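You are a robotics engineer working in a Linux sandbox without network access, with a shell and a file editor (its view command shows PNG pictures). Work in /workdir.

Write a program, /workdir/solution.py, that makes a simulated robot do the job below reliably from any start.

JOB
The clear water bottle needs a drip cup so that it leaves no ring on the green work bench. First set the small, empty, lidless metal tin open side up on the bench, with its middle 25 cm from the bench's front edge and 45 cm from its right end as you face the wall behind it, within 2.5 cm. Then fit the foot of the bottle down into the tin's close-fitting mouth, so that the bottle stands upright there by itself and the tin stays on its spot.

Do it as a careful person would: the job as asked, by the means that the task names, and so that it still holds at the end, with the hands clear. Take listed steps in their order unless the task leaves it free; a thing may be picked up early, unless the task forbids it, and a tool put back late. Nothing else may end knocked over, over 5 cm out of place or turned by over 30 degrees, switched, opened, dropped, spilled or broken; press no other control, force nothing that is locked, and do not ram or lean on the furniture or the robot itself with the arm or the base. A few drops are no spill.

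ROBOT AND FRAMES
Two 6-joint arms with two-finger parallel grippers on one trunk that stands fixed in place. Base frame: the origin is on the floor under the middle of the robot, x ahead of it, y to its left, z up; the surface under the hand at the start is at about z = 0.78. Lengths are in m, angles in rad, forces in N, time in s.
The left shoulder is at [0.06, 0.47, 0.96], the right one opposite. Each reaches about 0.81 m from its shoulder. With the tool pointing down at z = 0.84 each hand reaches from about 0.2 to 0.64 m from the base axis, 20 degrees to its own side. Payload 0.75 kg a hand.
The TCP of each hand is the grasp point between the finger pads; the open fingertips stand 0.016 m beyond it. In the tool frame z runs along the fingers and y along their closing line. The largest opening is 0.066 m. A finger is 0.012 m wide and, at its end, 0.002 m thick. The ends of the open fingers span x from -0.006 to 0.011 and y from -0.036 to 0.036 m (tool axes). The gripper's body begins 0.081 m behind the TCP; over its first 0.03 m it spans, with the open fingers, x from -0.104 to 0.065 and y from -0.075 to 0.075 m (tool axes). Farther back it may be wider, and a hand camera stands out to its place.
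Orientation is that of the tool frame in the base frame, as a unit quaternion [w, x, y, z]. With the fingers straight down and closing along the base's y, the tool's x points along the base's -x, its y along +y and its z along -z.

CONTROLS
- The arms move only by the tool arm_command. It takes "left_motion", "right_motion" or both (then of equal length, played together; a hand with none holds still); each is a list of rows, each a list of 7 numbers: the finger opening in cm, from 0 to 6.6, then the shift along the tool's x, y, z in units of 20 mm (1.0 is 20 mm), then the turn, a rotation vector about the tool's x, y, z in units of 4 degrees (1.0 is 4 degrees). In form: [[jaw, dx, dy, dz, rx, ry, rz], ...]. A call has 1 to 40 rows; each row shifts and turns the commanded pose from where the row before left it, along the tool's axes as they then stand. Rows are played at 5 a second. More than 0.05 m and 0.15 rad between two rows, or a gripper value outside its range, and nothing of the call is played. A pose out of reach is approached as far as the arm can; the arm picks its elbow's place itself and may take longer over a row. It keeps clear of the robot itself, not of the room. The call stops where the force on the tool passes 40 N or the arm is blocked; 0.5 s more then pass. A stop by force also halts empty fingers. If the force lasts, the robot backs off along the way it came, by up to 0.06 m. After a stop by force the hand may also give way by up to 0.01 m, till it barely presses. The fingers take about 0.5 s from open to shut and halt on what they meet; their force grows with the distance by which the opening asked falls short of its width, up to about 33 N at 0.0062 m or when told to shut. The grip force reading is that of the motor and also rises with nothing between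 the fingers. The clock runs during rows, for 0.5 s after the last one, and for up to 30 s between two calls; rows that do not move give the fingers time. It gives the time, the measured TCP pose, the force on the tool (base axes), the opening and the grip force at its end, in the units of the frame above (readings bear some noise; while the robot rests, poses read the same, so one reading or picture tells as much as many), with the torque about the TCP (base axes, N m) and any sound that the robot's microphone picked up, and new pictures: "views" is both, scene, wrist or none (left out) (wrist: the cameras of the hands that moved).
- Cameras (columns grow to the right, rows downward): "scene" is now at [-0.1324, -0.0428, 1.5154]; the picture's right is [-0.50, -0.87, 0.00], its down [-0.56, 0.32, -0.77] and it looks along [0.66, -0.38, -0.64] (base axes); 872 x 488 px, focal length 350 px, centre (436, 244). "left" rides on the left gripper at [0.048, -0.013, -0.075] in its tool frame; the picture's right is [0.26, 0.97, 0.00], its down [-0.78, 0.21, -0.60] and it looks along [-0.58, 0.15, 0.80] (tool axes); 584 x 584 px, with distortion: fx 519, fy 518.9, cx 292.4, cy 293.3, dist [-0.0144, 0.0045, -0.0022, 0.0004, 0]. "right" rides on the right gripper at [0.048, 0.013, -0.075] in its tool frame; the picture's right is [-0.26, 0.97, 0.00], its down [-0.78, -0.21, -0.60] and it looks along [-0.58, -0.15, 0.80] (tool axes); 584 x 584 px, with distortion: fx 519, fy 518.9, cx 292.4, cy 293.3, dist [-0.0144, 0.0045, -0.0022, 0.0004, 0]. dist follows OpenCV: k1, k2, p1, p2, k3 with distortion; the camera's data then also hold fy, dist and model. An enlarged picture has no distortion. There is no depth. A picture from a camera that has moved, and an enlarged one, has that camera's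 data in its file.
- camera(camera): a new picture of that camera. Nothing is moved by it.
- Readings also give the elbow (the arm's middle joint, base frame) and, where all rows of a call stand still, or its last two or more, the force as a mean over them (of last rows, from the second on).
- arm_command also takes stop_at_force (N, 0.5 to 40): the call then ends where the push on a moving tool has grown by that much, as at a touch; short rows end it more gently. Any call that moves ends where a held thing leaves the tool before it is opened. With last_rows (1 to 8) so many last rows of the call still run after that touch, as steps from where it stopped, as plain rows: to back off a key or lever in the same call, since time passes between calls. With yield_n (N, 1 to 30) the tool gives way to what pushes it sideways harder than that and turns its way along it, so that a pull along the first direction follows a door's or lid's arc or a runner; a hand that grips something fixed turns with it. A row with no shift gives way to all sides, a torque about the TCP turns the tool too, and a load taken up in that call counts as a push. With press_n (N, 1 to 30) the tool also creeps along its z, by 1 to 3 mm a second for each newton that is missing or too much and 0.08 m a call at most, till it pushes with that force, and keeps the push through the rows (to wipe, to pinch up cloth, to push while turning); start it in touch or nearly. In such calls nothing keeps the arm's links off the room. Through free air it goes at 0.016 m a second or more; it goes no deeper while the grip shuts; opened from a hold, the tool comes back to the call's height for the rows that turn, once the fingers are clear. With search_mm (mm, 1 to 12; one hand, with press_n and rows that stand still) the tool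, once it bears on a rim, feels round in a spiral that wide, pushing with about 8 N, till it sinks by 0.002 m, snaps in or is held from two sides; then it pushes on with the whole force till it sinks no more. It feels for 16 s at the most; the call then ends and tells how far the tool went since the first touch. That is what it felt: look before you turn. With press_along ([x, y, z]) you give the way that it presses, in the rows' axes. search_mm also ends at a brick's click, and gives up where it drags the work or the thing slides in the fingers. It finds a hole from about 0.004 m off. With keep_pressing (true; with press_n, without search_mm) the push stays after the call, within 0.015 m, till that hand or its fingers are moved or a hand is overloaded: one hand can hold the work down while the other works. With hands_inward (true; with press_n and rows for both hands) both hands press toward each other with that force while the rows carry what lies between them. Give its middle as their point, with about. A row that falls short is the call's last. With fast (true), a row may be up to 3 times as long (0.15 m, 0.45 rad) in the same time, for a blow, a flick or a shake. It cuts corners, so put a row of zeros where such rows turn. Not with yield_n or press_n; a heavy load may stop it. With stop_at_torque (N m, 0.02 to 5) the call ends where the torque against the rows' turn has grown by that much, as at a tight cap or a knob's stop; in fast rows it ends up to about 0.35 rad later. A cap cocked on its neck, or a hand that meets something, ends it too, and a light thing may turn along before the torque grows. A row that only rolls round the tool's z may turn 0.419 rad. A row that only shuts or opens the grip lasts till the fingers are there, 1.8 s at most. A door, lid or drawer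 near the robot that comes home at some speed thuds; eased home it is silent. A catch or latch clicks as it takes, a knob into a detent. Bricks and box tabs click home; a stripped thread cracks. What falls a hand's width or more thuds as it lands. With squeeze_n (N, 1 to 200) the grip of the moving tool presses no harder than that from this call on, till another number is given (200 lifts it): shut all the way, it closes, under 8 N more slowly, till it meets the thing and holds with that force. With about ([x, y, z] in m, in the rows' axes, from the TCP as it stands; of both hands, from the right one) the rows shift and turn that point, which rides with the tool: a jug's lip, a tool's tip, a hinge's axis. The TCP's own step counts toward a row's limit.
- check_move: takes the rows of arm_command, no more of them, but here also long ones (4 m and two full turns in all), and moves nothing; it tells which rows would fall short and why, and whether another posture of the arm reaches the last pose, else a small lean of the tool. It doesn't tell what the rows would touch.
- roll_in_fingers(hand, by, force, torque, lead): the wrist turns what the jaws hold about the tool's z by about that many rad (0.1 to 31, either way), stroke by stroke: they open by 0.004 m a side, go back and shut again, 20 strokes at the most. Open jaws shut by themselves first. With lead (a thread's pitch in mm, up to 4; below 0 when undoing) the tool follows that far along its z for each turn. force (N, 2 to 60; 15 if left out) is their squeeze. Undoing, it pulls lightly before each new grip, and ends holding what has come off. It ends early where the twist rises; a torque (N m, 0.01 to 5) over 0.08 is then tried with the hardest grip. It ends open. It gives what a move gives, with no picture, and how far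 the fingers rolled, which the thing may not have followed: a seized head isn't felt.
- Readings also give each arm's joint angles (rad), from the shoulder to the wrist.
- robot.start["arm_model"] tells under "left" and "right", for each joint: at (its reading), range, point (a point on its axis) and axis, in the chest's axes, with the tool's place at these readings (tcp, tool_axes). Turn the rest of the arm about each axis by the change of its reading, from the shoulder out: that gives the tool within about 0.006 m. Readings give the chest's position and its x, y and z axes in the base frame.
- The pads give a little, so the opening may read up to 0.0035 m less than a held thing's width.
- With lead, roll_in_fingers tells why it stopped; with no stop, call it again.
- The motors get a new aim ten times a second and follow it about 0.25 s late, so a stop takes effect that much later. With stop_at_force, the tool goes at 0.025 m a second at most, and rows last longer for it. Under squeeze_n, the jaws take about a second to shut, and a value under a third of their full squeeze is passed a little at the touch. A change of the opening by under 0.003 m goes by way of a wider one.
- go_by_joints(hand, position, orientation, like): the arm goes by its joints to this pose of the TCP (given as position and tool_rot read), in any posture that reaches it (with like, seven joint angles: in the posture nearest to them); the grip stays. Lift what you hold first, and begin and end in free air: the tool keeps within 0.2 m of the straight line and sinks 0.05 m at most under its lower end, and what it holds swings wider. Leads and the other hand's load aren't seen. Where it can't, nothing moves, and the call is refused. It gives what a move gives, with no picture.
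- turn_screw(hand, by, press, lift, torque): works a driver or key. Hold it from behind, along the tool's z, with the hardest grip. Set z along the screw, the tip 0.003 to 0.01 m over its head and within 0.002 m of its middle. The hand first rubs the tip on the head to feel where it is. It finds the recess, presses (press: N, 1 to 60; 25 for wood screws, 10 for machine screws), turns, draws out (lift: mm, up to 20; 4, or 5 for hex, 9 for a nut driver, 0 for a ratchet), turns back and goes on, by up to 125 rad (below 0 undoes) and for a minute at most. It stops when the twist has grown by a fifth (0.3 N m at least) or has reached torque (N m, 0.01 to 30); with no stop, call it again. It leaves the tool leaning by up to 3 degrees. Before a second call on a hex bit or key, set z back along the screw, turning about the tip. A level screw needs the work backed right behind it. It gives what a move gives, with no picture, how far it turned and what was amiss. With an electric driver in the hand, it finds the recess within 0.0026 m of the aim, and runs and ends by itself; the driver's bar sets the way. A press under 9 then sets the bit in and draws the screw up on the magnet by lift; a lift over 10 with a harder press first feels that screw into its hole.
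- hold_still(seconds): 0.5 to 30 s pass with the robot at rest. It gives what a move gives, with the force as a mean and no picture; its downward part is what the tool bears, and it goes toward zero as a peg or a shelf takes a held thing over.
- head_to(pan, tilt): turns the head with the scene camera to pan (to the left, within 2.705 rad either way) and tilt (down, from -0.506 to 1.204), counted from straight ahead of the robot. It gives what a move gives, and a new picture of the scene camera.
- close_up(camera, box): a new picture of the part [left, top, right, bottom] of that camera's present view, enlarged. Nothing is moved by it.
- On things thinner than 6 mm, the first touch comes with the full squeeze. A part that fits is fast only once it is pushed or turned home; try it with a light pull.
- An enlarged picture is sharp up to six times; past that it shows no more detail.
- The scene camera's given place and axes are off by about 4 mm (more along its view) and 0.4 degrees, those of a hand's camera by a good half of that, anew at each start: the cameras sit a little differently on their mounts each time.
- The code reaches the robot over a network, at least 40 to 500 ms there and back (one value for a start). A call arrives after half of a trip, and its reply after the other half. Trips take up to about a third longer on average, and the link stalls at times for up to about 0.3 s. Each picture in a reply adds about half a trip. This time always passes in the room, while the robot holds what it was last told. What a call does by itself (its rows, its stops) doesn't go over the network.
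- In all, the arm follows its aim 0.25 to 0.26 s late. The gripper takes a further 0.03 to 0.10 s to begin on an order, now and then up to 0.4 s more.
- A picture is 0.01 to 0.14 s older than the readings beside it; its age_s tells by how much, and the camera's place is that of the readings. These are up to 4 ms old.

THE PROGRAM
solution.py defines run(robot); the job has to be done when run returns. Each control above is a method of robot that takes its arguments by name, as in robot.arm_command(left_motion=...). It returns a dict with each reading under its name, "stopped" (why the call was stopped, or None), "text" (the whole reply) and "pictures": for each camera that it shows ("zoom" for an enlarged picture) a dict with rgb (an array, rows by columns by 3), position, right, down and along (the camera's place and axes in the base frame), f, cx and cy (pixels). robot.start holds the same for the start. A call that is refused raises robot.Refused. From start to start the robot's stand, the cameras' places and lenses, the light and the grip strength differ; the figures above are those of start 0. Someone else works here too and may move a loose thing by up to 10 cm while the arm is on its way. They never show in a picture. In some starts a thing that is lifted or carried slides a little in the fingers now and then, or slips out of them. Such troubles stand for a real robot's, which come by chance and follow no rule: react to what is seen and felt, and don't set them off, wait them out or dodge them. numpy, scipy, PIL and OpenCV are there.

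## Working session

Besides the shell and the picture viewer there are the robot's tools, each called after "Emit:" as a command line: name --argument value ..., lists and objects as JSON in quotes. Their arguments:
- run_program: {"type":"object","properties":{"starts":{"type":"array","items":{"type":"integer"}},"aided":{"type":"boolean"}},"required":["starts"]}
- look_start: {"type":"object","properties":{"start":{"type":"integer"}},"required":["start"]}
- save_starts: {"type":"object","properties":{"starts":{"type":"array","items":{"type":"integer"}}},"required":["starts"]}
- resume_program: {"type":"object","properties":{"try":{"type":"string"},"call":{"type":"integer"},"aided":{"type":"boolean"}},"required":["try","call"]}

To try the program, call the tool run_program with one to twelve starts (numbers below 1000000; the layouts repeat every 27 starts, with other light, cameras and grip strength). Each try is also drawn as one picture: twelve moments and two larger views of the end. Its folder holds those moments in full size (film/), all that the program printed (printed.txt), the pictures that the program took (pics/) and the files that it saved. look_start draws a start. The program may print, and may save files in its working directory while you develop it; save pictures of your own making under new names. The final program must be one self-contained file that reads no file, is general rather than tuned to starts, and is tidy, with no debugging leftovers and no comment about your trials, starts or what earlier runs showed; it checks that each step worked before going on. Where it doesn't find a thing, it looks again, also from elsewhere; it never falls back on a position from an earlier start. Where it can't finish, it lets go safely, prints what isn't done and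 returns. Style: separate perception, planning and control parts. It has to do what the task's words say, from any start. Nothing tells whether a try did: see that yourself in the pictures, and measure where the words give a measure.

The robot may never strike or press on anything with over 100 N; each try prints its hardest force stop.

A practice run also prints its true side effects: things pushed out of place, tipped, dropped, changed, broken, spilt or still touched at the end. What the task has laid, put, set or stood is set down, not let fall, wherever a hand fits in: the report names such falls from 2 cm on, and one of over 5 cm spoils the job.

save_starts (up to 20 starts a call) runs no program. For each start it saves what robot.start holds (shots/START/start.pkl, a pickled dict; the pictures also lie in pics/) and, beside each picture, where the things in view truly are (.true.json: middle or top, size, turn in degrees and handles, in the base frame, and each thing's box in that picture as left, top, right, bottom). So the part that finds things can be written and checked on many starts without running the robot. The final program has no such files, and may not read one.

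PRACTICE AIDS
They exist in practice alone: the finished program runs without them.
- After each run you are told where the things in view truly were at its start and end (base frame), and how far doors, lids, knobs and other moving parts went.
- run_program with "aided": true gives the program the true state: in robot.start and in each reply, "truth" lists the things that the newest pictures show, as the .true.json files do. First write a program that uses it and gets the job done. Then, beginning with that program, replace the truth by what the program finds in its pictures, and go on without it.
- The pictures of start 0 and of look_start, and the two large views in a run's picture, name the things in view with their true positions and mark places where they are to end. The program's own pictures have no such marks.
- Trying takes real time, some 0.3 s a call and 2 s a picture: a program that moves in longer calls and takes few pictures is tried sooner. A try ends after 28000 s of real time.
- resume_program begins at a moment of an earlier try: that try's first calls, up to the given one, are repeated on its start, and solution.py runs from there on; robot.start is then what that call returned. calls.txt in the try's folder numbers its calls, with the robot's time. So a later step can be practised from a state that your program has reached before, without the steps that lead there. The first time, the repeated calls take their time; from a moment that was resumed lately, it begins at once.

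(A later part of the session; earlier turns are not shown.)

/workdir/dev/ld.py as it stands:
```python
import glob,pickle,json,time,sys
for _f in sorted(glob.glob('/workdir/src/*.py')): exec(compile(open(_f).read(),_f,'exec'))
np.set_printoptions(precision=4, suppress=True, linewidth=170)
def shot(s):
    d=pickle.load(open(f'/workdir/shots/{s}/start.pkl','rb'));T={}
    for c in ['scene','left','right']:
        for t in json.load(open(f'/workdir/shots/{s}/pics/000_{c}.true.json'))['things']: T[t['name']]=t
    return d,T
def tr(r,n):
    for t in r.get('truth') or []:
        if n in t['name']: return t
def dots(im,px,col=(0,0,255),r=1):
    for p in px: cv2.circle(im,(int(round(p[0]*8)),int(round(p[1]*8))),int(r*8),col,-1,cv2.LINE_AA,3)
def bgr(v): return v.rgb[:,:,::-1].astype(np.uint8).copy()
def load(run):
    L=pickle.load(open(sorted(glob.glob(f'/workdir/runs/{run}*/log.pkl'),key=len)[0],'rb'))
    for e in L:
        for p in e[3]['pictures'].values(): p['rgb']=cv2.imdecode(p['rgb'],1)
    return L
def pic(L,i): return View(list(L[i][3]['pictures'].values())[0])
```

Emit:
run_program --starts '[22,23,24,25,26,27,28,29,30,31,32,33]' --aided true

```text
start 22: the program ran to its end; ended at 146 s after 98 calls; force stops 0; side effects: none; picture: runs/038_start22/film.png
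truly, at the start (base frame, m): used-up polish tin middle [0.45, 0.13, 0.789], turned -90.0 degrees; green work bench top [0.49, 0.37, 0.78], turned -90.0 degrees; water bottle middle [0.53, -0.15, 0.886], turned -90.0 degrees; lid middle [0.53, -0.15, 0.99], turned -90.0 degrees; middle bench drawer middle [0.406, 0.37, 0.662], slid to 0.0 (shut 0.0, open 0.33); sole brush middle [0.55, -0.33, 0.797], turned -70.0 degrees; right bench drawer middle [0.406, -0.137, 0.662], slid to 0.0 (shut 0.0, open 0.33); left small cupboard door middle [0.774, 0.209, 1.002], turned to 0.0 degrees (shut 0.0, open 112.0); olive duster middle [0.606, 0.484, 0.793], its own corners [[0.668, 0.546, 0.781], [0.549, 0.525, 0.782], [0.549, 0.455, 0.782], [0.67, 0.449, 0.782]], 36% lying open; right small cupboard door middle [0.774, -0.069, 1.002], turned to 0.0 degrees (shut 0.0, open 112.0)
truly, at the end (base frame, m): used-up polish tin middle [0.455, -0.045, 0.789], turned -114.0 degrees; green work bench top [0.49, 0.37, 0.78], turned -90.0 degrees; water bottle middle [0.454, -0.045, 0.891], turned -78.0 degrees
truly, parts that move: middle bench drawer slides from 0 (shut) to 330 (open) mm: 0 at the start, 0 to 0 on the way, 0 at the end; right bench drawer slides from 0 (shut) to 330 (open) mm: 0 at the start, 0 to 0 on the way, 0 at the end; left small cupboard door turns from 0 (shut) to 112 (open) degrees: 0 at the start, 0 to 0 on the way, 0 at the end; right small cupboard door turns from 0 (shut) to 112 (open) degrees: 0 at the start, 0 to 0 on the way, 0 at the end
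The bottle's foot is 14 mm deep in the tin.
Done: the bottle stands in the tin, 23.9 cm from the front edge and 44.5 cm from the right end.

start 23: the program ran to its end; ended at 145 s after 103 calls; force stops 0; side effects: none; picture: runs/038_start23/film.png
truly, at the start (base frame, m): used-up polish tin middle [0.45, 0.18, 0.789], turned -90.0 degrees; green work bench top [0.49, 0.42, 0.78], turned -90.0 degrees; water bottle middle [0.53, -0.1, 0.886], turned -90.0 degrees; lid middle [0.53, -0.1, 0.99], turned -90.0 degrees; left small cupboard door middle [0.774, 0.259, 1.002], turned to 0.0 degrees (shut 0.0, open 112.0); right bench drawer middle [0.406, -0.087, 0.662], slid to 0.0 (shut 0.0, open 0.33); middle bench drawer middle [0.406, 0.42, 0.662], slid to 0.0 (shut 0.0, open 0.33); sole brush middle [0.55, -0.28, 0.797], turned -70.0 degrees; right small cupboard door middle [0.774, -0.019, 1.002], turned to 0.0 degrees (shut 0.0, open 112.0)
truly, at the end (base frame, m): used-up polish tin middle [0.477, 0.037, 0.789], turned -117.0 degrees; green work bench top [0.49, 0.42, 0.78], turned -90.0 degrees; water bottle middle [0.476, 0.036, 0.891], turned -78.0 degrees
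truly, parts that move: left small cupboard door turns from 0 (shut) to 112 (open) degrees: 0 at the start, 0 to 0 on the way, 0 at the end; right bench drawer slides from 0 (shut) to 330 (open) mm: 0 at the start, 0 to 0 on the way, 0 at the end; middle bench drawer slides from 0 (shut) to 330 (open) mm: 0 at the start, 0 to 0 on the way, 0 at the end; right small cupboard door turns from 0 (shut) to 112 (open) degrees: 0 at the start, 0 to 0 on the way, 0 at the end
The bottle's foot is 14 mm deep in the tin.
Done: the bottle stands in the tin, 24.5 cm from the front edge and 45.1 cm from the right end.

start 24: the program ran to its end; ended at 150 s after 100 calls; force stops 0; side effects: none; picture: runs/038_start24/film.png
truly, at the start (base frame, m): used-up polish tin middle [0.45, 0.13, 0.789], turned -90.0 degrees; green work bench top [0.49, 0.37, 0.78], turned -90.0 degrees; water bottle middle [0.53, -0.15, 0.886], turned -90.0 degrees; lid middle [0.53, -0.15, 0.99], turned -90.0 degrees; right bench drawer middle [0.406, -0.137, 0.662], slid to 0.0 (shut 0.0, open 0.33); sole brush middle [0.55, -0.33, 0.797], turned -70.0 degrees; right small cupboard door middle [0.774, -0.069, 1.002], turned to 0.0 degrees (shut 0.0, open 112.0)
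truly, at the end (base frame, m): used-up polish tin middle [0.475, -0.019, 0.789], turned -115.0 degrees; green work bench top [0.49, 0.37, 0.78], turned -90.0 degrees; water bottle middle [0.473, -0.021, 0.891], turned -74.0 degrees
truly, parts that move: right bench drawer slides from 0 (shut) to 330 (open) mm: 0 at the start, 0 to 0 on the way, 0 at the end; right small cupboard door turns from 0 (shut) to 112 (open) degrees: 0 at the start, 0 to 0 on the way, 0 at the end; left small cupboard door turns from 0 (shut) to 112 (open) degrees: 0 at the start, 0 to 0 on the way, 0 at the end; middle bench drawer slides from 0 (shut) to 330 (open) mm: 0 at the start, 0 to 0 on the way, 0 at the end
Looking again: the tin is not where it was.
The bottle's foot is 13 mm deep in the tin.
Done: the bottle stands in the tin, 24.6 cm from the front edge and 45.0 cm from the right end.

start 25: the program ran to its end; ended at 153 s after 87 calls; force stops 0; side effects: none; picture: runs/038_start25/film.png
truly, at the start (base frame, m): used-up polish tin middle [0.45, 0.13, 0.789], turned -90.0 degrees; green work bench top [0.49, 0.37, 0.78], turned -90.0 degrees; water bottle middle [0.53, -0.15, 0.886], turned -90.0 degrees; lid middle [0.53, -0.15, 0.99], turned -90.0 degrees; right bench drawer middle [0.406, -0.137, 0.662], slid to 0.0 (shut 0.0, open 0.33); sole brush middle [0.55, -0.33, 0.797], turned -70.0 degrees
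truly, at the end (base frame, m): used-up polish tin middle [0.471, -0.024, 0.789], turned -102.0 degrees; green work bench top [0.49, 0.37, 0.78], turned -90.0 degrees; water bottle middle [0.471, -0.024, 0.89], turned -78.0 degrees
truly, parts that move: right bench drawer slides from 0 (shut) to 330 (open) mm: 0 at the start, 0 to 0 on the way, 0 at the end; left small cupboard door turns from 0 (shut) to 112 (open) degrees: 0 at the start, 0 to 0 on the way, 0 at the end; right small cupboard door turns from 0 (shut) to 112 (open) degrees: 0 at the start, 0 to 0 on the way, 0 at the end; middle bench drawer slides from 0 (shut) to 330 (open) mm: 0 at the start, 0 to 0 on the way, 0 at the end
The bottle's foot is 14 mm deep in the tin.
Done: the bottle stands in the tin, 24.4 cm from the front edge and 44.7 cm from the right end.

start 26: the program ran to its end; ended at 140 s after 89 calls; force stops 0; side effects: none; picture: runs/038_start26/film.png
truly, at the start (base frame, m): used-up polish tin middle [0.45, 0.13, 0.789], turned -90.0 degrees; green work bench top [0.49, 0.37, 0.78], turned -90.0 degrees; water bottle middle [0.53, -0.15, 0.886], turned -90.0 degrees; lid middle [0.53, -0.15, 0.99], turned -90.0 degrees; right bench drawer middle [0.406, -0.137, 0.662], slid to 0.0 (shut 0.0, open 0.33); sole brush middle [0.55, -0.33, 0.797], turned -70.0 degrees; right small cupboard door middle [0.774, -0.069, 1.002], turned to 0.0 degrees (shut 0.0, open 112.0)
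truly, at the end (base frame, m): used-up polish tin middle [0.459, -0.032, 0.789], turned -99.0 degrees; green work bench top [0.49, 0.37, 0.78], turned -90.0 degrees; water bottle middle [0.459, -0.032, 0.89], turned -78.0 degrees
truly, parts that move: right bench drawer slides from 0 (shut) to 330 (open) mm: 0 at the start, 0 to 0 on the way, 0 at the end; right small cupboard door turns from 0 (shut) to 112 (open) degrees: 0 at the start, 0 to 0 on the way, 0 at the end; left small cupboard door turns from 0 (shut) to 112 (open) degrees: 0 at the start, 0 to 0 on the way, 0 at the end; middle bench drawer slides from 0 (shut) to 330 (open) mm: 0 at the start, 0 to 0 on the way, 0 at the end
The bottle's foot is 14 mm deep in the tin.
Done: the bottle stands in the tin, 23.3 cm from the front edge and 44.1 cm from the right end.

start 27: the program ran to its end; ended at 142 s after 93 calls; force stops 0; side effects: none; picture: runs/038_start27/film.png
truly, at the start (base frame, m): used-up polish tin middle [0.45, 0.08, 0.789], turned -90.0 degrees; green work bench top [0.49, 0.32, 0.78], turned -90.0 degrees; water bottle middle [0.53, -0.2, 0.886], turned -90.0 degrees; lid middle [0.53, -0.2, 0.99], turned -90.0 degrees; middle bench drawer middle [0.406, 0.32, 0.662], slid to 0.0 (shut 0.0, open 0.33); sole brush middle [0.55, -0.38, 0.797], turned -70.0 degrees; right bench drawer middle [0.406, -0.187, 0.662], slid to 0.0 (shut 0.0, open 0.33)
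truly, at the end (base frame, m): used-up polish tin middle [0.459, -0.079, 0.789], turned -102.0 degrees; green work bench top [0.49, 0.32, 0.78], turned -90.0 degrees; water bottle middle [0.459, -0.079, 0.89], turned -77.0 degrees
truly, parts that move: middle bench drawer slides from 0 (shut) to 330 (open) mm: 0 at the start, 0 to 0 on the way, 0 at the end; right bench drawer slides from 0 (shut) to 330 (open) mm: 0 at the start, 0 to 0 on the way, 0 at the end; left small cupboard door turns from 0 (shut) to 112 (open) degrees: 0 at the start, 0 to 0 on the way, 0 at the end; right small cupboard door turns from 0 (shut) to 112 (open) degrees: 0 at the start, 0 to 0 on the way, 0 at the end
The bottle's foot is 14 mm deep in the tin.
Done: the bottle stands in the tin, 23.4 cm from the front edge and 44.4 cm from the right end.

start 28: the program ran to its end; ended at 140 s after 97 calls; force stops 0; side effects: none; picture: runs/038_start28/film.png
truly, at the start (base frame, m): used-up polish tin middle [0.45, 0.18, 0.789], turned -90.0 degrees; green work bench top [0.49, 0.42, 0.78], turned -90.0 degrees; water bottle middle [0.53, -0.1, 0.886], turned -90.0 degrees; lid middle [0.53, -0.1, 0.99], turned -90.0 degrees; sole brush middle [0.55, -0.28, 0.797], turned -70.0 degrees; right bench drawer middle [0.406, -0.087, 0.662], slid to 0.0 (shut 0.0, open 0.33); left small cupboard door middle [0.774, 0.259, 1.002], turned to 0.0 degrees (shut 0.0, open 112.0); right small cupboard door middle [0.774, -0.019, 1.002], turned to 0.0 degrees (shut 0.0, open 112.0)
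truly, at the end (base frame, m): used-up polish tin middle [0.465, 0.021, 0.789], turned -99.0 degrees; green work bench top [0.49, 0.42, 0.78], turned -90.0 degrees; water bottle middle [0.465, 0.021, 0.89], turned -78.0 degrees
truly, parts that move: right bench drawer slides from 0 (shut) to 330 (open) mm: 0 at the start, 0 to 0 on the way, 0 at the end; left small cupboard door turns from 0 (shut) to 112 (open) degrees: 0 at the start, 0 to 0 on the way, 0 at the end; right small cupboard door turns from 0 (shut) to 112 (open) degrees: 0 at the start, 0 to 0 on the way, 0 at the end; middle bench drawer slides from 0 (shut) to 330 (open) mm: 0 at the start, 0 to 0 on the way, 0 at the end
Looking again: the tin is not where it was.
The bottle's foot is 13 mm deep in the tin.
Done: the bottle stands in the tin, 24.2 cm from the front edge and 45.0 cm from the right end.

start 29: the program ran to its end; ended at 183 s after 107 calls; force stops 0; side effects: none; picture: runs/038_start29/film.png
truly, at the start (base frame, m): used-up polish tin middle [0.45, 0.13, 0.789], turned -90.0 degrees; green work bench top [0.49, 0.37, 0.78], turned -90.0 degrees; water bottle middle [0.53, -0.15, 0.886], turned -90.0 degrees; right bench drawer middle [0.406, -0.137, 0.662], slid to 0.0 (shut 0.0, open 0.33); sole brush middle [0.55, -0.33, 0.797], turned -70.0 degrees; left small cupboard door middle [0.774, 0.209, 1.002], turned to 0.0 degrees (shut 0.0, open 112.0); middle bench drawer middle [0.406, 0.37, 0.662], slid to 0.0 (shut 0.0, open 0.33); right small cupboard door middle [0.774, -0.069, 1.002], turned to 0.0 degrees (shut 0.0, open 112.0)
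truly, at the end (base frame, m): used-up polish tin middle [0.463, -0.027, 0.789], turned -97.0 degrees; green work bench top [0.49, 0.37, 0.78], turned -90.0 degrees; water bottle middle [0.463, -0.027, 0.89], turned -83.0 degrees
truly, parts that move: right bench drawer slides from 0 (shut) to 330 (open) mm: 0 at the start, 0 to 0 on the way, 0 at the end; left small cupboard door turns from 0 (shut) to 112 (open) degrees: 0 at the start, 0 to 0 on the way, 0 at the end; middle bench drawer slides from 0 (shut) to 330 (open) mm: 0 at the start, 0 to 0 on the way, 0 at the end; right small cupboard door turns from 0 (shut) to 112 (open) degrees: 0 at the start, 0 to 0 on the way, 0 at the end
Looking again: the tin is not where it was.
The bottle's foot is 14 mm deep in the tin.
Done: the bottle stands in the tin, 23.6 cm from the front edge and 44.3 cm from the right end.

start 30: the program ran to its end; ended at 379 s after 278 calls; force stops 0; side effects: none; picture: runs/038_start30/film.png
truly, at the start (base frame, m): used-up polish tin middle [0.45, 0.08, 0.789], turned -90.0 degrees; green work bench top [0.49, 0.32, 0.78], turned -90.0 degrees; water bottle middle [0.53, -0.2, 0.886], turned -90.0 degrees; lid middle [0.53, -0.2, 0.99], turned -90.0 degrees; middle bench drawer middle [0.406, 0.32, 0.662], slid to 0.0 (shut 0.0, open 0.33); left small cupboard door middle [0.774, 0.159, 1.002], turned to 0.0 degrees (shut 0.0, open 112.0); right bench drawer middle [0.406, -0.187, 0.662], slid to 0.0 (shut 0.0, open 0.33)
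truly, at the end (base frame, m): used-up polish tin middle [0.475, -0.075, 0.789], turned -87.0 degrees; green work bench top [0.49, 0.32, 0.78], turned -90.0 degrees; water bottle middle [0.475, -0.075, 0.89], turned -88.0 degrees
truly, parts that move: middle bench drawer slides from 0 (shut) to 330 (open) mm: 0 at the start, 0 to 0 on the way, 0 at the end; left small cupboard door turns from 0 (shut) to 112 (open) degrees: 0 at the start, 0 to 0 on the way, 0 at the end; right bench drawer slides from 0 (shut) to 330 (open) mm: 0 at the start, 0 to 0 on the way, 0 at the end; right small cupboard door turns from 0 (shut) to 112 (open) degrees: 0 at the start, 0 to 0 on the way, 0 at the end
Looking again: the foot did not find the tin's mouth.
The bottle's foot is 9 mm deep in the tin.
The bottle's foot is 15 mm deep in the tin.
Done: the bottle stands in the tin, 25.2 cm from the front edge and 44.8 cm from the right end.

start 31: the program ran to its end; ended at 137 s after 91 calls; force stops 0; side effects: none; picture: runs/038_start31/film.png
truly, at the start (base frame, m): used-up polish tin middle [0.45, 0.18, 0.789], turned -90.0 degrees; green work bench top [0.49, 0.42, 0.78], turned -90.0 degrees; water bottle middle [0.53, -0.1, 0.886], turned -90.0 degrees; lid middle [0.53, -0.1, 0.99], turned -90.0 degrees; sole brush middle [0.55, -0.28, 0.797], turned -70.0 degrees; right bench drawer middle [0.406, -0.087, 0.662], slid to 0.0 (shut 0.0, open 0.33); left small cupboard door middle [0.774, 0.259, 1.002], turned to 0.0 degrees (shut 0.0, open 112.0); right small cupboard door middle [0.774, -0.019, 1.002], turned to 0.0 degrees (shut 0.0, open 112.0)
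truly, at the end (base frame, m): used-up polish tin middle [0.464, 0.017, 0.789], turned -103.0 degrees; green work bench top [0.49, 0.42, 0.78], turned -90.0 degrees; water bottle middle [0.464, 0.017, 0.89], turned -77.0 degrees
truly, parts that move: right bench drawer slides from 0 (shut) to 330 (open) mm: 0 at the start, 0 to 0 on the way, 0 at the end; left small cupboard door turns from 0 (shut) to 112 (open) degrees: 0 at the start, 0 to 0 on the way, 0 at the end; right small cupboard door turns from 0 (shut) to 112 (open) degrees: 0 at the start, 0 to 0 on the way, 0 at the end; middle bench drawer slides from 0 (shut) to 330 (open) mm: 0 at the start, 0 to 0 on the way, 0 at the end
The bottle's foot is 14 mm deep in the tin.
Done: the bottle stands in the tin, 24.1 cm from the front edge and 44.6 cm from the right end.

start 32: the program ran to its end; ended at 126 s after 91 calls; force stops 0; side effects: none; picture: runs/038_start32/film.png
truly, at the start (base frame, m): used-up polish tin middle [0.45, 0.13, 0.789], turned -90.0 degrees; green work bench top [0.49, 0.37, 0.78], turned -90.0 degrees; water bottle middle [0.53, -0.15, 0.886], turned -90.0 degrees; lid middle [0.53, -0.15, 0.99], turned -90.0 degrees; left small cupboard door middle [0.774, 0.209, 1.002], turned to 0.0 degrees (shut 0.0, open 112.0)
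truly, at the end (base frame, m): used-up polish tin middle [0.461, -0.037, 0.789], turned -103.0 degrees; green work bench top [0.49, 0.37, 0.78], turned -90.0 degrees; water bottle middle [0.46, -0.037, 0.891], turned -78.0 degrees
truly, parts that move: left small cupboard door turns from 0 (shut) to 112 (open) degrees: 0 at the start, 0 to 0 on the way, 0 at the end; right small cupboard door turns from 0 (shut) to 112 (open) degrees: 0 at the start, 0 to 0 on the way, 0 at the end; middle bench drawer slides from 0 (shut) to 330 (open) mm: 0 at the start, 0 to 0 on the way, 0 at the end; right bench drawer slides from 0 (shut) to 330 (open) mm: 0 at the start, 0 to 0 on the way, 0 at the end
The bottle's foot is 14 mm deep in the tin.
Done: the bottle stands in the tin, 24.1 cm from the front edge and 44.8 cm from the right end.

start 33: the program ran to its end; ended at 156 s after 92 calls; force stops 0; side effects: none; picture: runs/038_start33/film.png
truly, at the start (base frame, m): used-up polish tin middle [0.45, 0.08, 0.789], turned -90.0 degrees; green work bench top [0.49, 0.32, 0.78], turned -90.0 degrees; water bottle middle [0.53, -0.2, 0.886], turned -90.0 degrees; lid middle [0.53, -0.2, 0.99], turned -90.0 degrees; right bench drawer middle [0.406, -0.187, 0.662], slid to 0.0 (shut 0.0, open 0.33); sole brush middle [0.55, -0.38, 0.797], turned -70.0 degrees; left small cupboard door middle [0.774, 0.159, 1.002], turned to 0.0 degrees (shut 0.0, open 112.0); middle bench drawer middle [0.406, 0.32, 0.662], slid to 0.0 (shut 0.0, open 0.33); right small cupboard door middle [0.774, -0.119, 1.002], turned to 0.0 degrees (shut 0.0, open 112.0)
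truly, at the end (base frame, m): used-up polish tin middle [0.462, -0.079, 0.789], turned -101.0 degrees; green work bench top [0.49, 0.32, 0.78], turned -90.0 degrees; water bottle middle [0.462, -0.079, 0.89], turned -77.0 degrees
truly, parts that move: right bench drawer slides from 0 (shut) to 330 (open) mm: 0 at the start, 0 to 0 on the way, 0 at the end; left small cupboard door turns from 0 (shut) to 112 (open) degrees: 0 at the start, 0 to 0 on the way, 0 at the end; middle bench drawer slides from 0 (shut) to 330 (open) mm: 0 at the start, 0 to 0 on the way, 0 at the end; right small cupboard door turns from 0 (shut) to 112 (open) degrees: 0 at the start, 0 to 0 on the way, 0 at the end
The bottle's foot is 14 mm deep in the tin.
Done: the bottle stands in the tin, 23.7 cm from the front edge and 44.6 cm from the right end.
```

```bash
cd /workdir && ls && wc -l src/*.py && ls runs | tail -15 && python3 dev/spot.py runs/038*
```

```text
dev
keep
my
pics
runs
shots
solution.py
src
start0
  133 src/a_head.py
   75 src/b_bench.py
  116 src/c_tin.py
  191 src/d_bottle.py
   26 src/d_fingers.py
  179 src/e_plan.py
  200 src/f_ctl.py
  111 src/g_look.py
  255 src/h_job.py
 1286 total
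037_start19
037_start20
037_start21
038_start22
038_start23
038_start24
038_start25
038_start26
038_start27
038_start28
038_start29
038_start30
038_start31
038_start32
038_start33
038_start22  dz  12.9 spot  -2.5  -3.8 scaled   2.2   4.5 placing  -7.5 -11.2 enter   0   0 wait  -1   1 press  -4  -1 total -15 -15
038_start23  dz -11.9 spot   6.0   6.8 scaled   1.9  -0.7 placing   4.0   7.2 enter   1   1 wait   0   2 press  -4   0 total   7  17
038_start24  dz  -5.4 spot   1.3   4.1 scaled  -0.6   0.8 placing   0.7  -1.1 enter   1   1 wait   5   1 press  -3   6 total   5  11
038_start25  dz  -5.2 spot   2.0   3.8 scaled   0.3   0.5 placing   1.0   2.2 enter   1   1 wait   1   1 press  -4  -2 total   1   6
038_start26  dz  -0.9 spot  -3.6   0.7 scaled  -3.9   0.1 placing   1.6  -1.7 enter   0   0 wait  -1  -2 press  -8   1 total -11  -2
038_start27  dz   0.2 spot  -2.4   1.9 scaled  -2.4   2.0 placing  -2.6  -1.9 enter   0   0 wait  -1  -2 press  -5   3 total -11   1
038_start28  dz   1.1 spot   2.3   1.9 scaled   2.7   2.6 placing  -2.3  -3.9 enter   1   1 wait   1   2 press  -7   0 total  -5   1
038_start29  dz  -4.8 spot   0.1   2.9 scaled  -1.5  -0.2 placing  -0.1   1.1 enter   1   0 wait   1   0 press  -9  -1 total  -7   3
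038_start30  dz  -1.1 spot   1.1   5.4 scaled   0.7   4.7 placing  -0.1  -0.4 enter  -1   0 wait  11  -3 press  -6   3 total   5   5
038_start31  dz   0.2 spot   4.1   1.1 scaled   4.1   1.2 placing  -2.1  -0.1 enter  -1   0 wait  -1  -2 press  -6  -2 total  -6  -3
038_start32  dz   6.4 spot  -2.2  -3.1 scaled   0.1   1.1 placing  -3.8  -5.9 enter   1   0 wait   2   1 press  -6   1 total  -9  -7
038_start33  dz  -0.9 spot  -0.9   0.3 scaled  -1.2  -0.3 placing  -1.1  -0.3 enter  -1   0 wait   0  -1 press  -5   2 total  -8   1
mean         dz  -0.8 spot   0.4   1.8 scaled   0.2   1.4 placing  -1.0  -1.3 enter   0   0 wait   1  -0 press  -6   1 total  -5   2
std          dz   6.0 spot   2.8   3.0 scaled   2.2   1.7 placing   2.8   4.3 enter   1   0 wait   3   2 press   2   2 total   7   8
```

```bash
cd /workdir && cat src/a_head.py src/b_bench.py
```

```text
"""Set the empty tin on its spot on the bench, then stand the water bottle in it.

Parts: geometry, perception (pictures to poses), planning (poses to hand poses),
control (hand poses to robot calls) and the job, which ties them together.
"""
import re
from collections import namedtuple
from contextlib import suppress
from dataclasses import astuple, dataclass, replace

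import cv2
import numpy as np
from scipy.ndimage import gaussian_filter1d, map_coordinates
from scipy.optimize import least_squares
from scipy.spatial.transform import Rotation

# The job's measures (m).
BENCH_Z = 0.78
SPOT_FROM_FRONT = 0.25
SPOT_FROM_RIGHT = 0.45
SPOT_TOLERANCE = 0.025

# The shapes of the two things (m).
TIN_RADIUS = 0.0343
RIM_OUTSIDE = 0.0352
TIN_HEIGHT = 0.018
RIM_Z = BENCH_Z + TIN_HEIGHT
BOTTLE_RADIUS = 0.032
BOTTLE_HEIGHT = 0.216
CAP_RADIUS = 0.016
CAP_HEIGHT = 0.018
CAP_MIDDLE = BOTTLE_HEIGHT - CAP_HEIGHT / 2
LABEL_BOTTOM = 0.0615

UP = np.array([0.0, 0.0, 1.0])


# ---------------------------------------------------------------- geometry

def norm(vector):
    return float(np.linalg.norm(vector))


def unit(vector):
    return np.asarray(vector, float) / norm(vector)


def level(vector):
    """The horizontal part of a vector."""
    return np.array([vector[0], vector[1], 0.0])


def at_height(point, z):
    return np.array([point[0], point[1], z])


def angle_between(a, b):
    return float(np.arctan2(norm(np.cross(a, b)), np.dot(a, b)))


def turn_onto(a, b):
    """The smallest rotation that takes direction a to direction b."""
    return Rotation.align_vectors([b], [a])[0].as_matrix()


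def cross_axes(axis):
    """Two unit vectors square to the axis and to each other."""
    first = unit(np.cross(np.eye(3)[np.argmin(np.abs(axis))], axis))
    return np.array([first, np.cross(axis, first)])


def circle(centre, axis, radius, count=72):
    angles = np.linspace(0, 2 * np.pi, count, endpoint=False)
    return centre + radius * np.c_[np.cos(angles), np.sin(angles)] @ cross_axes(axis)


def level_grid(reach, step):
    """Level shifts that cover a square."""
    steps = np.arange(-reach, reach, step)
    return np.stack(np.meshgrid(steps, steps, [0.0]), axis=-1).reshape(-1, 3)


class View:
    """A picture, freed of distortion, with its pinhole camera."""

    def __init__(self, picture):
        self.origin = np.array(picture["position"], float)
        u, _, vt = np.linalg.svd(np.array([picture[k] for k in ("right", "down", "along")], float))
        self.axes = u @ vt
        self.focal = float(picture["f"])
        self.centre = np.array([picture["cx"], picture["cy"]], float) - 0.5
        rgb = np.ascontiguousarray(picture["rgb"], np.uint8)
        if picture.get("dist") is not None:
            matrix = np.diag([self.focal, self.focal, 1.0])
            matrix[:2, 2] = self.centre
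            rgb = cv2.undistort(rgb, matrix, np.array(picture["dist"], float))
        self.rgb = rgb.astype(np.float32)
        self.size = np.array(rgb.shape[1::-1])

    def correct(self, turn, point, to):
        """Turn the camera about a point, then shift it so that this point comes to lie at `to`."""
        self.origin, self.axes = to + turn @ (self.origin - point), self.axes @ turn.T
        return self

    def project(self, points):
        local = (np.asarray(points) - self.origin) @ self.axes.T
        return self.centre + self.focal * local[..., :2] / np.maximum(local[..., 2:], 1e-3)

    def rays(self, pixels):
        flat = (np.asarray(pixels, float) - self.centre) / self.focal
        return flat @ self.axes[:2] + self.axes[2]

    def on_plane(self, pixels, z):
        rays = self.rays(pixels)
        return self.origin + rays * (z - self.origin[2]) / rays[..., 2:]

    def pixels_per_metre(self, point):
        return self.focal / max((point - self.origin) @ self.axes[2], 0.03)

    def shows(self, pixels, margin=3):
        return np.all((pixels >= margin) & (pixels <= self.size - 1 - margin), axis=-1)

    def from_above(self, image, corner, cell, shape):
        """The image laid on a level grid (rows along x, columns along y), and where it is seen."""
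        rows, columns = np.indices(shape)
        points = corner + cell * np.dstack([rows, columns, np.zeros(shape)])
        pixels = self.project(points).clip(-1e4, 1e4).astype(np.float32)
        return cv2.remap(image, pixels, None, cv2.INTER_LINEAR), self.shows(pixels)


def sample(image, pixels):
    return map_coordinates(image, [pixels[..., 1], pixels[..., 0]], order=1, mode="nearest")


# ---------------------------------------------------------------- perception: the bench

MAP_CORNER = np.array([0.05, -0.95, BENCH_Z])
MAP_CELL = 0.002
MAP_SHAPE = (500, 900)
# The green face ends this far (m) inside the top's rounded edges.
EDGE_ROUNDING = np.array([0.003, 0.001, 0.0])


@dataclass
class Bench:
    """The top's front right corner, its directions to the back and to the left, and how long a metre on it seems."""
    corner: np.ndarray
    back: np.ndarray
    left: np.ndarray
    scale: float = 1.0

    def measures(self, point):
        """A point's distances from the front edge and from the right end."""
        return np.array([(point - self.corner) @ self.back, (point - self.corner) @ self.left]) / self.scale

    def place(self, from_front, from_right):
        return self.corner + self.scale * (from_front * self.back + from_right * self.left)

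    def holds(self, point):
        return bool(np.all(self.measures(point) > 0.01))


def green_top(view):
    """The map cells that show the bare green top. Its hue is taken from the picture itself."""
    rgb, seen = view.from_above(cv2.GaussianBlur(view.rgb, (0, 0), 0.8), MAP_CORNER, MAP_CELL, MAP_SHAPE)
    logs = np.log(rgb + 8)
    green = cv2.medianBlur(logs[..., 1] - 0.62 * logs[..., 0] - 0.38 * logs[..., 2], 5)
    dull, vivid = np.percentile(green[seen], [30, 88])
    mask = seen & (green >= (dull + vivid) / 2)
    yellow = logs[..., 0] - logs[..., 2]
    mask &= yellow < np.median(yellow[mask]) + 0.3
    mask = cv2.morphologyEx(np.uint8(mask), cv2.MORPH_OPEN, np.ones((5, 5), np.uint8))
    count, labels, stats, _ = cv2.connectedComponentsWithStats(mask)
    return (labels == 1 + stats[1:, cv2.CC_STAT_AREA].argmax() if count > 1 else mask > 0), seen


def first_edge(mask, seen):
    """The line row = slope * column + offset along which the mask begins, or None."""
    rows = mask.argmax(axis=0)
    columns = np.flatnonzero((rows > 5) & seen[np.maximum(rows - 5, 0), np.arange(mask.shape[1])])
    if len(columns) < 60:
        return None
    rows = rows[columns] - 0.5
    votes = [(np.abs(rest - offset) < 1.5)
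             for rest in (rows - slope * columns for slope in np.linspace(-0.3, 0.3, 61)) for offset in rest[::6]]
    on_line = max(votes, key=np.sum)
    for _ in range(3):
        if on_line.sum() < 60:
            return None
        line = np.polyfit(columns[on_line], rows[on_line], 1)
        on_line = np.abs(np.polyval(line, columns) - rows) < 1.5
    return line


def find_bench(view):
    mask, seen = green_top(view)
    front, end = first_edge(mask, seen), first_edge(mask.T, seen.T)
    if front is None or end is None or abs(front[0] + end[0]) > 0.05:
        return None
    row, column = np.linalg.solve([[1, -front[0]], [-end[0], 1]], [front[1], end[1]])
    corner = MAP_CORNER + MAP_CELL * np.array([row, column, 0]) - EDGE_ROUNDING
    return Bench(corner, unit([1, -front[0], 0]), unit([-end[0], 1, 0]))


def bare_places(view, places, radius):
    """Those of the places around which the top is seen to be bare."""
    room = cv2.distanceTransform(cv2.medianBlur(np.uint8(green_top(view)[0]), 9), cv2.DIST_L2, 5) * MAP_CELL
    return [place for place in places if sample(room, (place - MAP_CORNER)[None, 1::-1] / MAP_CELL)[0] > radius]
```

```bash
cd /workdir && cat src/g_look.py; cat dev/spot.py dev/ld.py dev/rec2.py
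```

```text
# ---------------------------------------------------------------- looking

GAZES = np.array([[0.5, -0.1, BENCH_Z], [0.45, -0.35, BENCH_Z], [0.5, 0.15, BENCH_Z]])
# How far (rad) the head's and a hand's camera may be turned from their readings.
HEAD_DOUBT, HAND_DOUBT = 0.01, 0.1


class Lookout:
    """Finds the bench, the tin and the bottle, trying further viewpoints where one shows nothing."""

    def __init__(self, head, arms):
        self.head, self.arms = head, arms
        self.bench = next(filter(None, (find_bench(head.face(gaze)) for gaze in GAZES)), None)
        if self.bench is None:
            raise Setback("the bench's edges were not found")

    @property
    def spot(self):
        return at_height(self.bench.place(SPOT_FROM_FRONT, SPOT_FROM_RIGHT), RIM_Z)

    def views(self):
        area = [self.bench.place(back, left) for back in (0.0, 0.6) for left in (0.0, 0.9)]
        yield self.head.zoom(area, 0.0), HEAD_DOUBT
        for gaze in GAZES[::-1]:
            self.head.face(gaze)
            yield self.head.zoom(gaze + 0.1 * UP, 0.25), HEAD_DOUBT
        for arm in self.arms:
            arm.move(overview_pose(arm.linkage, self.spot))
            view = arm.look()
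            arm.park()
            yield view, HAND_DOUBT

    def tin_near(self, point):
        """The middle of a mouth near this point, or None. One that is seen whole also gives the bench its scale."""
        view = self.head.zoom(point, 0.08)
        rims = find_rims(view, point, 0.04, HEAD_DOUBT, 0.4)
        if not rims:
            return None
        if rims[0].seen > 0.9:
            self.bench.scale = np.clip((view.origin[2] - rims[0].centre[2]) / (view.origin[2] - RIM_Z), 0.98, 1.02)
        return view.on_plane(view.project(rims[0].centre), RIM_Z)

    def tin(self):
        """The middle of the tin's mouth."""
        for view, doubt in self.views():
            for rim in find_rims(view, self.spot, 0.4, doubt, 0.3):
                rough = view.on_plane(view.project(rim.centre), RIM_Z)
                fine = self.tin_near(rough)
                if fine is not None or rim.seen > 0.8:
                    return rough if fine is None else fine
        raise Setback("no open tin was found")

    def tin_round(self, bottle):
        """The middle of the tin's mouth if the bottle stands in it, else None."""
        near = at_height(bottle.foot, RIM_Z)
        return follow_rim(self.head.zoom([near, near + 0.13 * UP], 0.065), near, 0.015)

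    def bottle(self):
        for view, doubt in self.views():
            bottle = find_standing_bottle(view, self.bench, doubt)
            if bottle:
                return bottle
        raise Setback("no standing bottle was found")

    def off_spot(self, tin):
        return norm(level(tin - self.spot))


class Watch:
    """Measures the bottle against the tin's rim, from the head and from a hand beside the tin."""

    def __init__(self, head, arm, tin):
        self.head, self.arm, self.tin = head, arm, tin
        self.take_post()
        rims = find_rims(arm.look(), tin, 0.06, HAND_DOUBT, 0.4)
        if not rims:
            raise Setback("the watching hand does not see the tin")
        self.correction = (turn_onto(rims[0].axis, UP), rims[0].centre, tin)

    def take_post(self):
        post = watching_pose(self.arm.linkage, self.tin)
        if self.arm.position[2] > OVER_ALL:
            self.arm.descend_to(post.shifted(0.03 * UP))
        else:
            self.arm.move(post.shifted(0.02 * UP))
        self.arm.settle(post, 0.005, 2)

    def in_hand_frame(self, point):
        """A point near the tin, as the watching hand's readings have it."""
        return point + self.correction[1] - self.correction[2]

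    def measure(self, guess):
        """Find the tin anew, and the bottle near a guess, which is trusted for its axis."""
        above = self.head.zoom([self.tin, self.tin + 0.13 * UP], 0.065)
        beside = self.arm.look().correct(*self.correction)
        tin = follow_rim(above, self.tin, 0.03)
        if tin is None:
            raise Setback("the tin is no longer seen under the bottle")
        self.tin, mouth = tin, follow_rim(beside, tin, 0.005)
        if mouth is not None:
            beside.correct(np.eye(3), mouth, tin)
        bottle = guess
        for sideways, upward in ((0.022, 0.025), (0.003, 0.005)):
            offset = label_offset(beside, bottle, upward)
            if offset is not None:
                bottle = find_foot((above, beside), replace(bottle, foot=bottle.point(offset)), sideways)
            if offset is None or bottle.seen < 0.4:
                raise Setback("the bottle is not seen over the tin")
        return bottle
exec(open('/workdir/dev/ld.py').read())
A=[]
for run in sys.argv[1:]:
    run=run.replace('runs/','')
    L=load(run);goal=None;zs=[];placed=entered=None
    for i,(n,wh,kw,r) in enumerate(L):
        t=tr(r,'used-up')
        if wh.endswith('__init__/face'):
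            B=find_bench(pic(L,i));goal=np.array(t['centre'])+[.02,-.16,0];cam=pic(L,i).origin
        if wh.endswith('tin/tin_near/zoom') and 'place' not in wh:
            v=pic(L,i);rr=find_rims(v,at_height(t['centre'],RIM_Z),.04,.01,.3)
            tin=v.on_plane(v.project(rr[0].centre),RIM_Z);zs.append(rr[0].centre[2]-RIM_Z);off=level(tin-t['centre']);placed=np.array(t['centre'])
        if 'enter_mouth' in wh and t: entered=np.array(t['centre'])
        if 'take_body' in wh and t: body=np.array(t['centre'])
        if t: end=np.array(t['centre'])
    k=(cam[2]-RIM_Z)/(cam[2]-RIM_Z-np.mean(zs));spot=B.place(.25,.45)-off
    row=1e3*np.r_[np.mean(zs),(spot-goal)[:2],(B.place(.25*k,.45*k)-off-goal)[:2],(placed-spot)[:2],(entered-placed)[:2],(body-entered)[:2],(end-body)[:2],(end-goal)[:2]];A.append(row)
    f='%-12s dz %5.1f spot %5.1f %5.1f scaled %5.1f %5.1f placing %5.1f %5.1f enter %3.0f %3.0f wait %3.0f %3.0f press %3.0f %3.0f total %3.0f %3.0f';print(f%(run,*row))
print(f%('mean',*np.mean(A,0)));print(f%('std',*np.std(A,0)))
import glob,pickle,json,time,sys
for _f in sorted(glob.glob('/workdir/src/*.py')): exec(compile(open(_f).read(),_f,'exec'))
np.set_printoptions(precision=4, suppress=True, linewidth=170)
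def shot(s):
    d=pickle.load(open(f'/workdir/shots/{s}/start.pkl','rb'));T={}
    for c in ['scene','left','right']:
        for t in json.load(open(f'/workdir/shots/{s}/pics/000_{c}.true.json'))['things']: T[t['name']]=t
    return d,T
def tr(r,n):
    for t in r.get('truth') or []:
        if n in t['name']: return t
def dots(im,px,col=(0,0,255),r=1):
    for p in px: cv2.circle(im,(int(round(p[0]*8)),int(round(p[1]*8))),int(r*8),col,-1,cv2.LINE_AA,3)
def bgr(v): return v.rgb[:,:,::-1].astype(np.uint8).copy()
def load(run):
    L=pickle.load(open(sorted(glob.glob(f'/workdir/runs/{run}*/log.pkl'),key=len)[0],'rb'))
    for e in L:
        for p in e[3]['pictures'].values(): p['rgb']=cv2.imdecode(p['rgb'],1)
    return L
def pic(L,i): return View(list(L[i][3]['pictures'].values())[0])


# ---- development recorder
import pickle, traceback, builtins
np.set_printoptions(precision=4, suppress=True, linewidth=200)
class Rec:
    def __init__(s, robot):
        s.r = robot; s.start = robot.start; s.Refused = robot.Refused; s.log = [('start', '', {}, robot.start)]; s.last = robot.start
    def __getattr__(s, name):
        f = getattr(s.r, name)
        def call(**kw):
            r = f(**kw)
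            w = '/'.join(x.name for x in traceback.extract_stack()[:-1] if x.name not in ('play', 'play_together', 'wrap', '<genexpr>')).split('step/')[-1]
            s.log.append((name, w, kw, r)); s.last = r
            if name == 'arm_command':
                for side in ('left', 'right'):
                    if side + '_motion' in kw:
                        note('MOVE', r['time'], side[0], w, r[side + '_position'], 'open', r[side + '_opening'], r[side + '_grasp_force'], 'F', np.round(r[side + '_contact_force']), r['stopped'] and 'STOP ' + r['stopped'] or '', *['SOUND ' + l for l in r['text'].split('\n') if 'sound' in l or 'heard' in l or 'reach' in l])
            elif r.get('truth'): note('TRUE', w, truth())
            return r
        return call
    def dump(s):
        out = []
        for n, w, kw, r in s.log:
            r = dict(r)
            r['pictures'] = {k: {**p, 'rgb': cv2.imencode('.png', p['rgb'])[1]} for k, p in (r.get('pictures') or {}).items()}
            out.append((n, w, kw, r))
        pickle.dump(out, open('log.pkl', 'wb'))
TRACE = []
def note(*a): TRACE.append(f"#{len(REC.log)-1} " + ' '.join(str(x) for x in a))
def T(n):
    for t in REC.last.get('truth') or []:
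        if t['name'].startswith(n): return t
def truth():
    t, b, l = T('used-up'), T('water bottle'), T('lid'); o = ''
    if t: o += f"tin {t['centre']} {t['tilt']} "
    if b: o += f"bottle {b['centre']} {b['tilt']} "
    if t and b and l:
        ax = unit(np.array(l['centre']) - b['centre']); o += f"gap {np.round(1e3*(b['centre'] - .1065*ax - t['centre'] - .009*UP))} {np.degrees(ax[:2]).round(1)}"
    return o
def print(*a): note('PRINT', *a); builtins.print(*a)
def spy(owner, name, show):
    f = getattr(owner, name) if owner else globals()[name]
    def wrap(*a, **k):
        r = f(*a, **k); note('SEE', name, show(a, r)); return r
    setattr(owner, name, wrap) if owner else globals().__setitem__(name, wrap)
spy(None, 'find_rims', lambda a, r: [(x.centre, np.degrees(x.axis[:2]).round(1), round(float(x.seen), 2)) for x in r[:1]])
spy(None, 'find_cap', lambda a, r: r and (r.cap, np.degrees(r.axis[:2]).round(1), round(float(r.seen), 2)))
spy(None, 'find_standing_bottle', lambda a, r: r and (r.foot, np.degrees(r.axis[:2]).round(1), round(float(r.seen), 2)))
spy(None, 'find_label', lambda a, r: (r, 'near', a[1]))
spy(None, 'mount_error', lambda a, r: 1e3 * r)
spy(None, 'find_bench', lambda a, r: r and r.place(.25, .45))
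spy(Watch, 'measure', lambda a, r: ('gap', np.round(1e3 * (r.foot - a[0].tin), 1), np.degrees(r.axis[:2]).round(1), round(float(r.seen), 2), 'guess', np.round(1e3 * (a[1].foot - a[0].tin), 1), truth()))
_run = run
def run(robot):
    global REC
    REC = Rec(robot); TRACE.clear()
    try: _run(REC)
    finally:
        REC.dump(); open('trace.txt', 'w').write('\n'.join(TRACE) + '\n')
```

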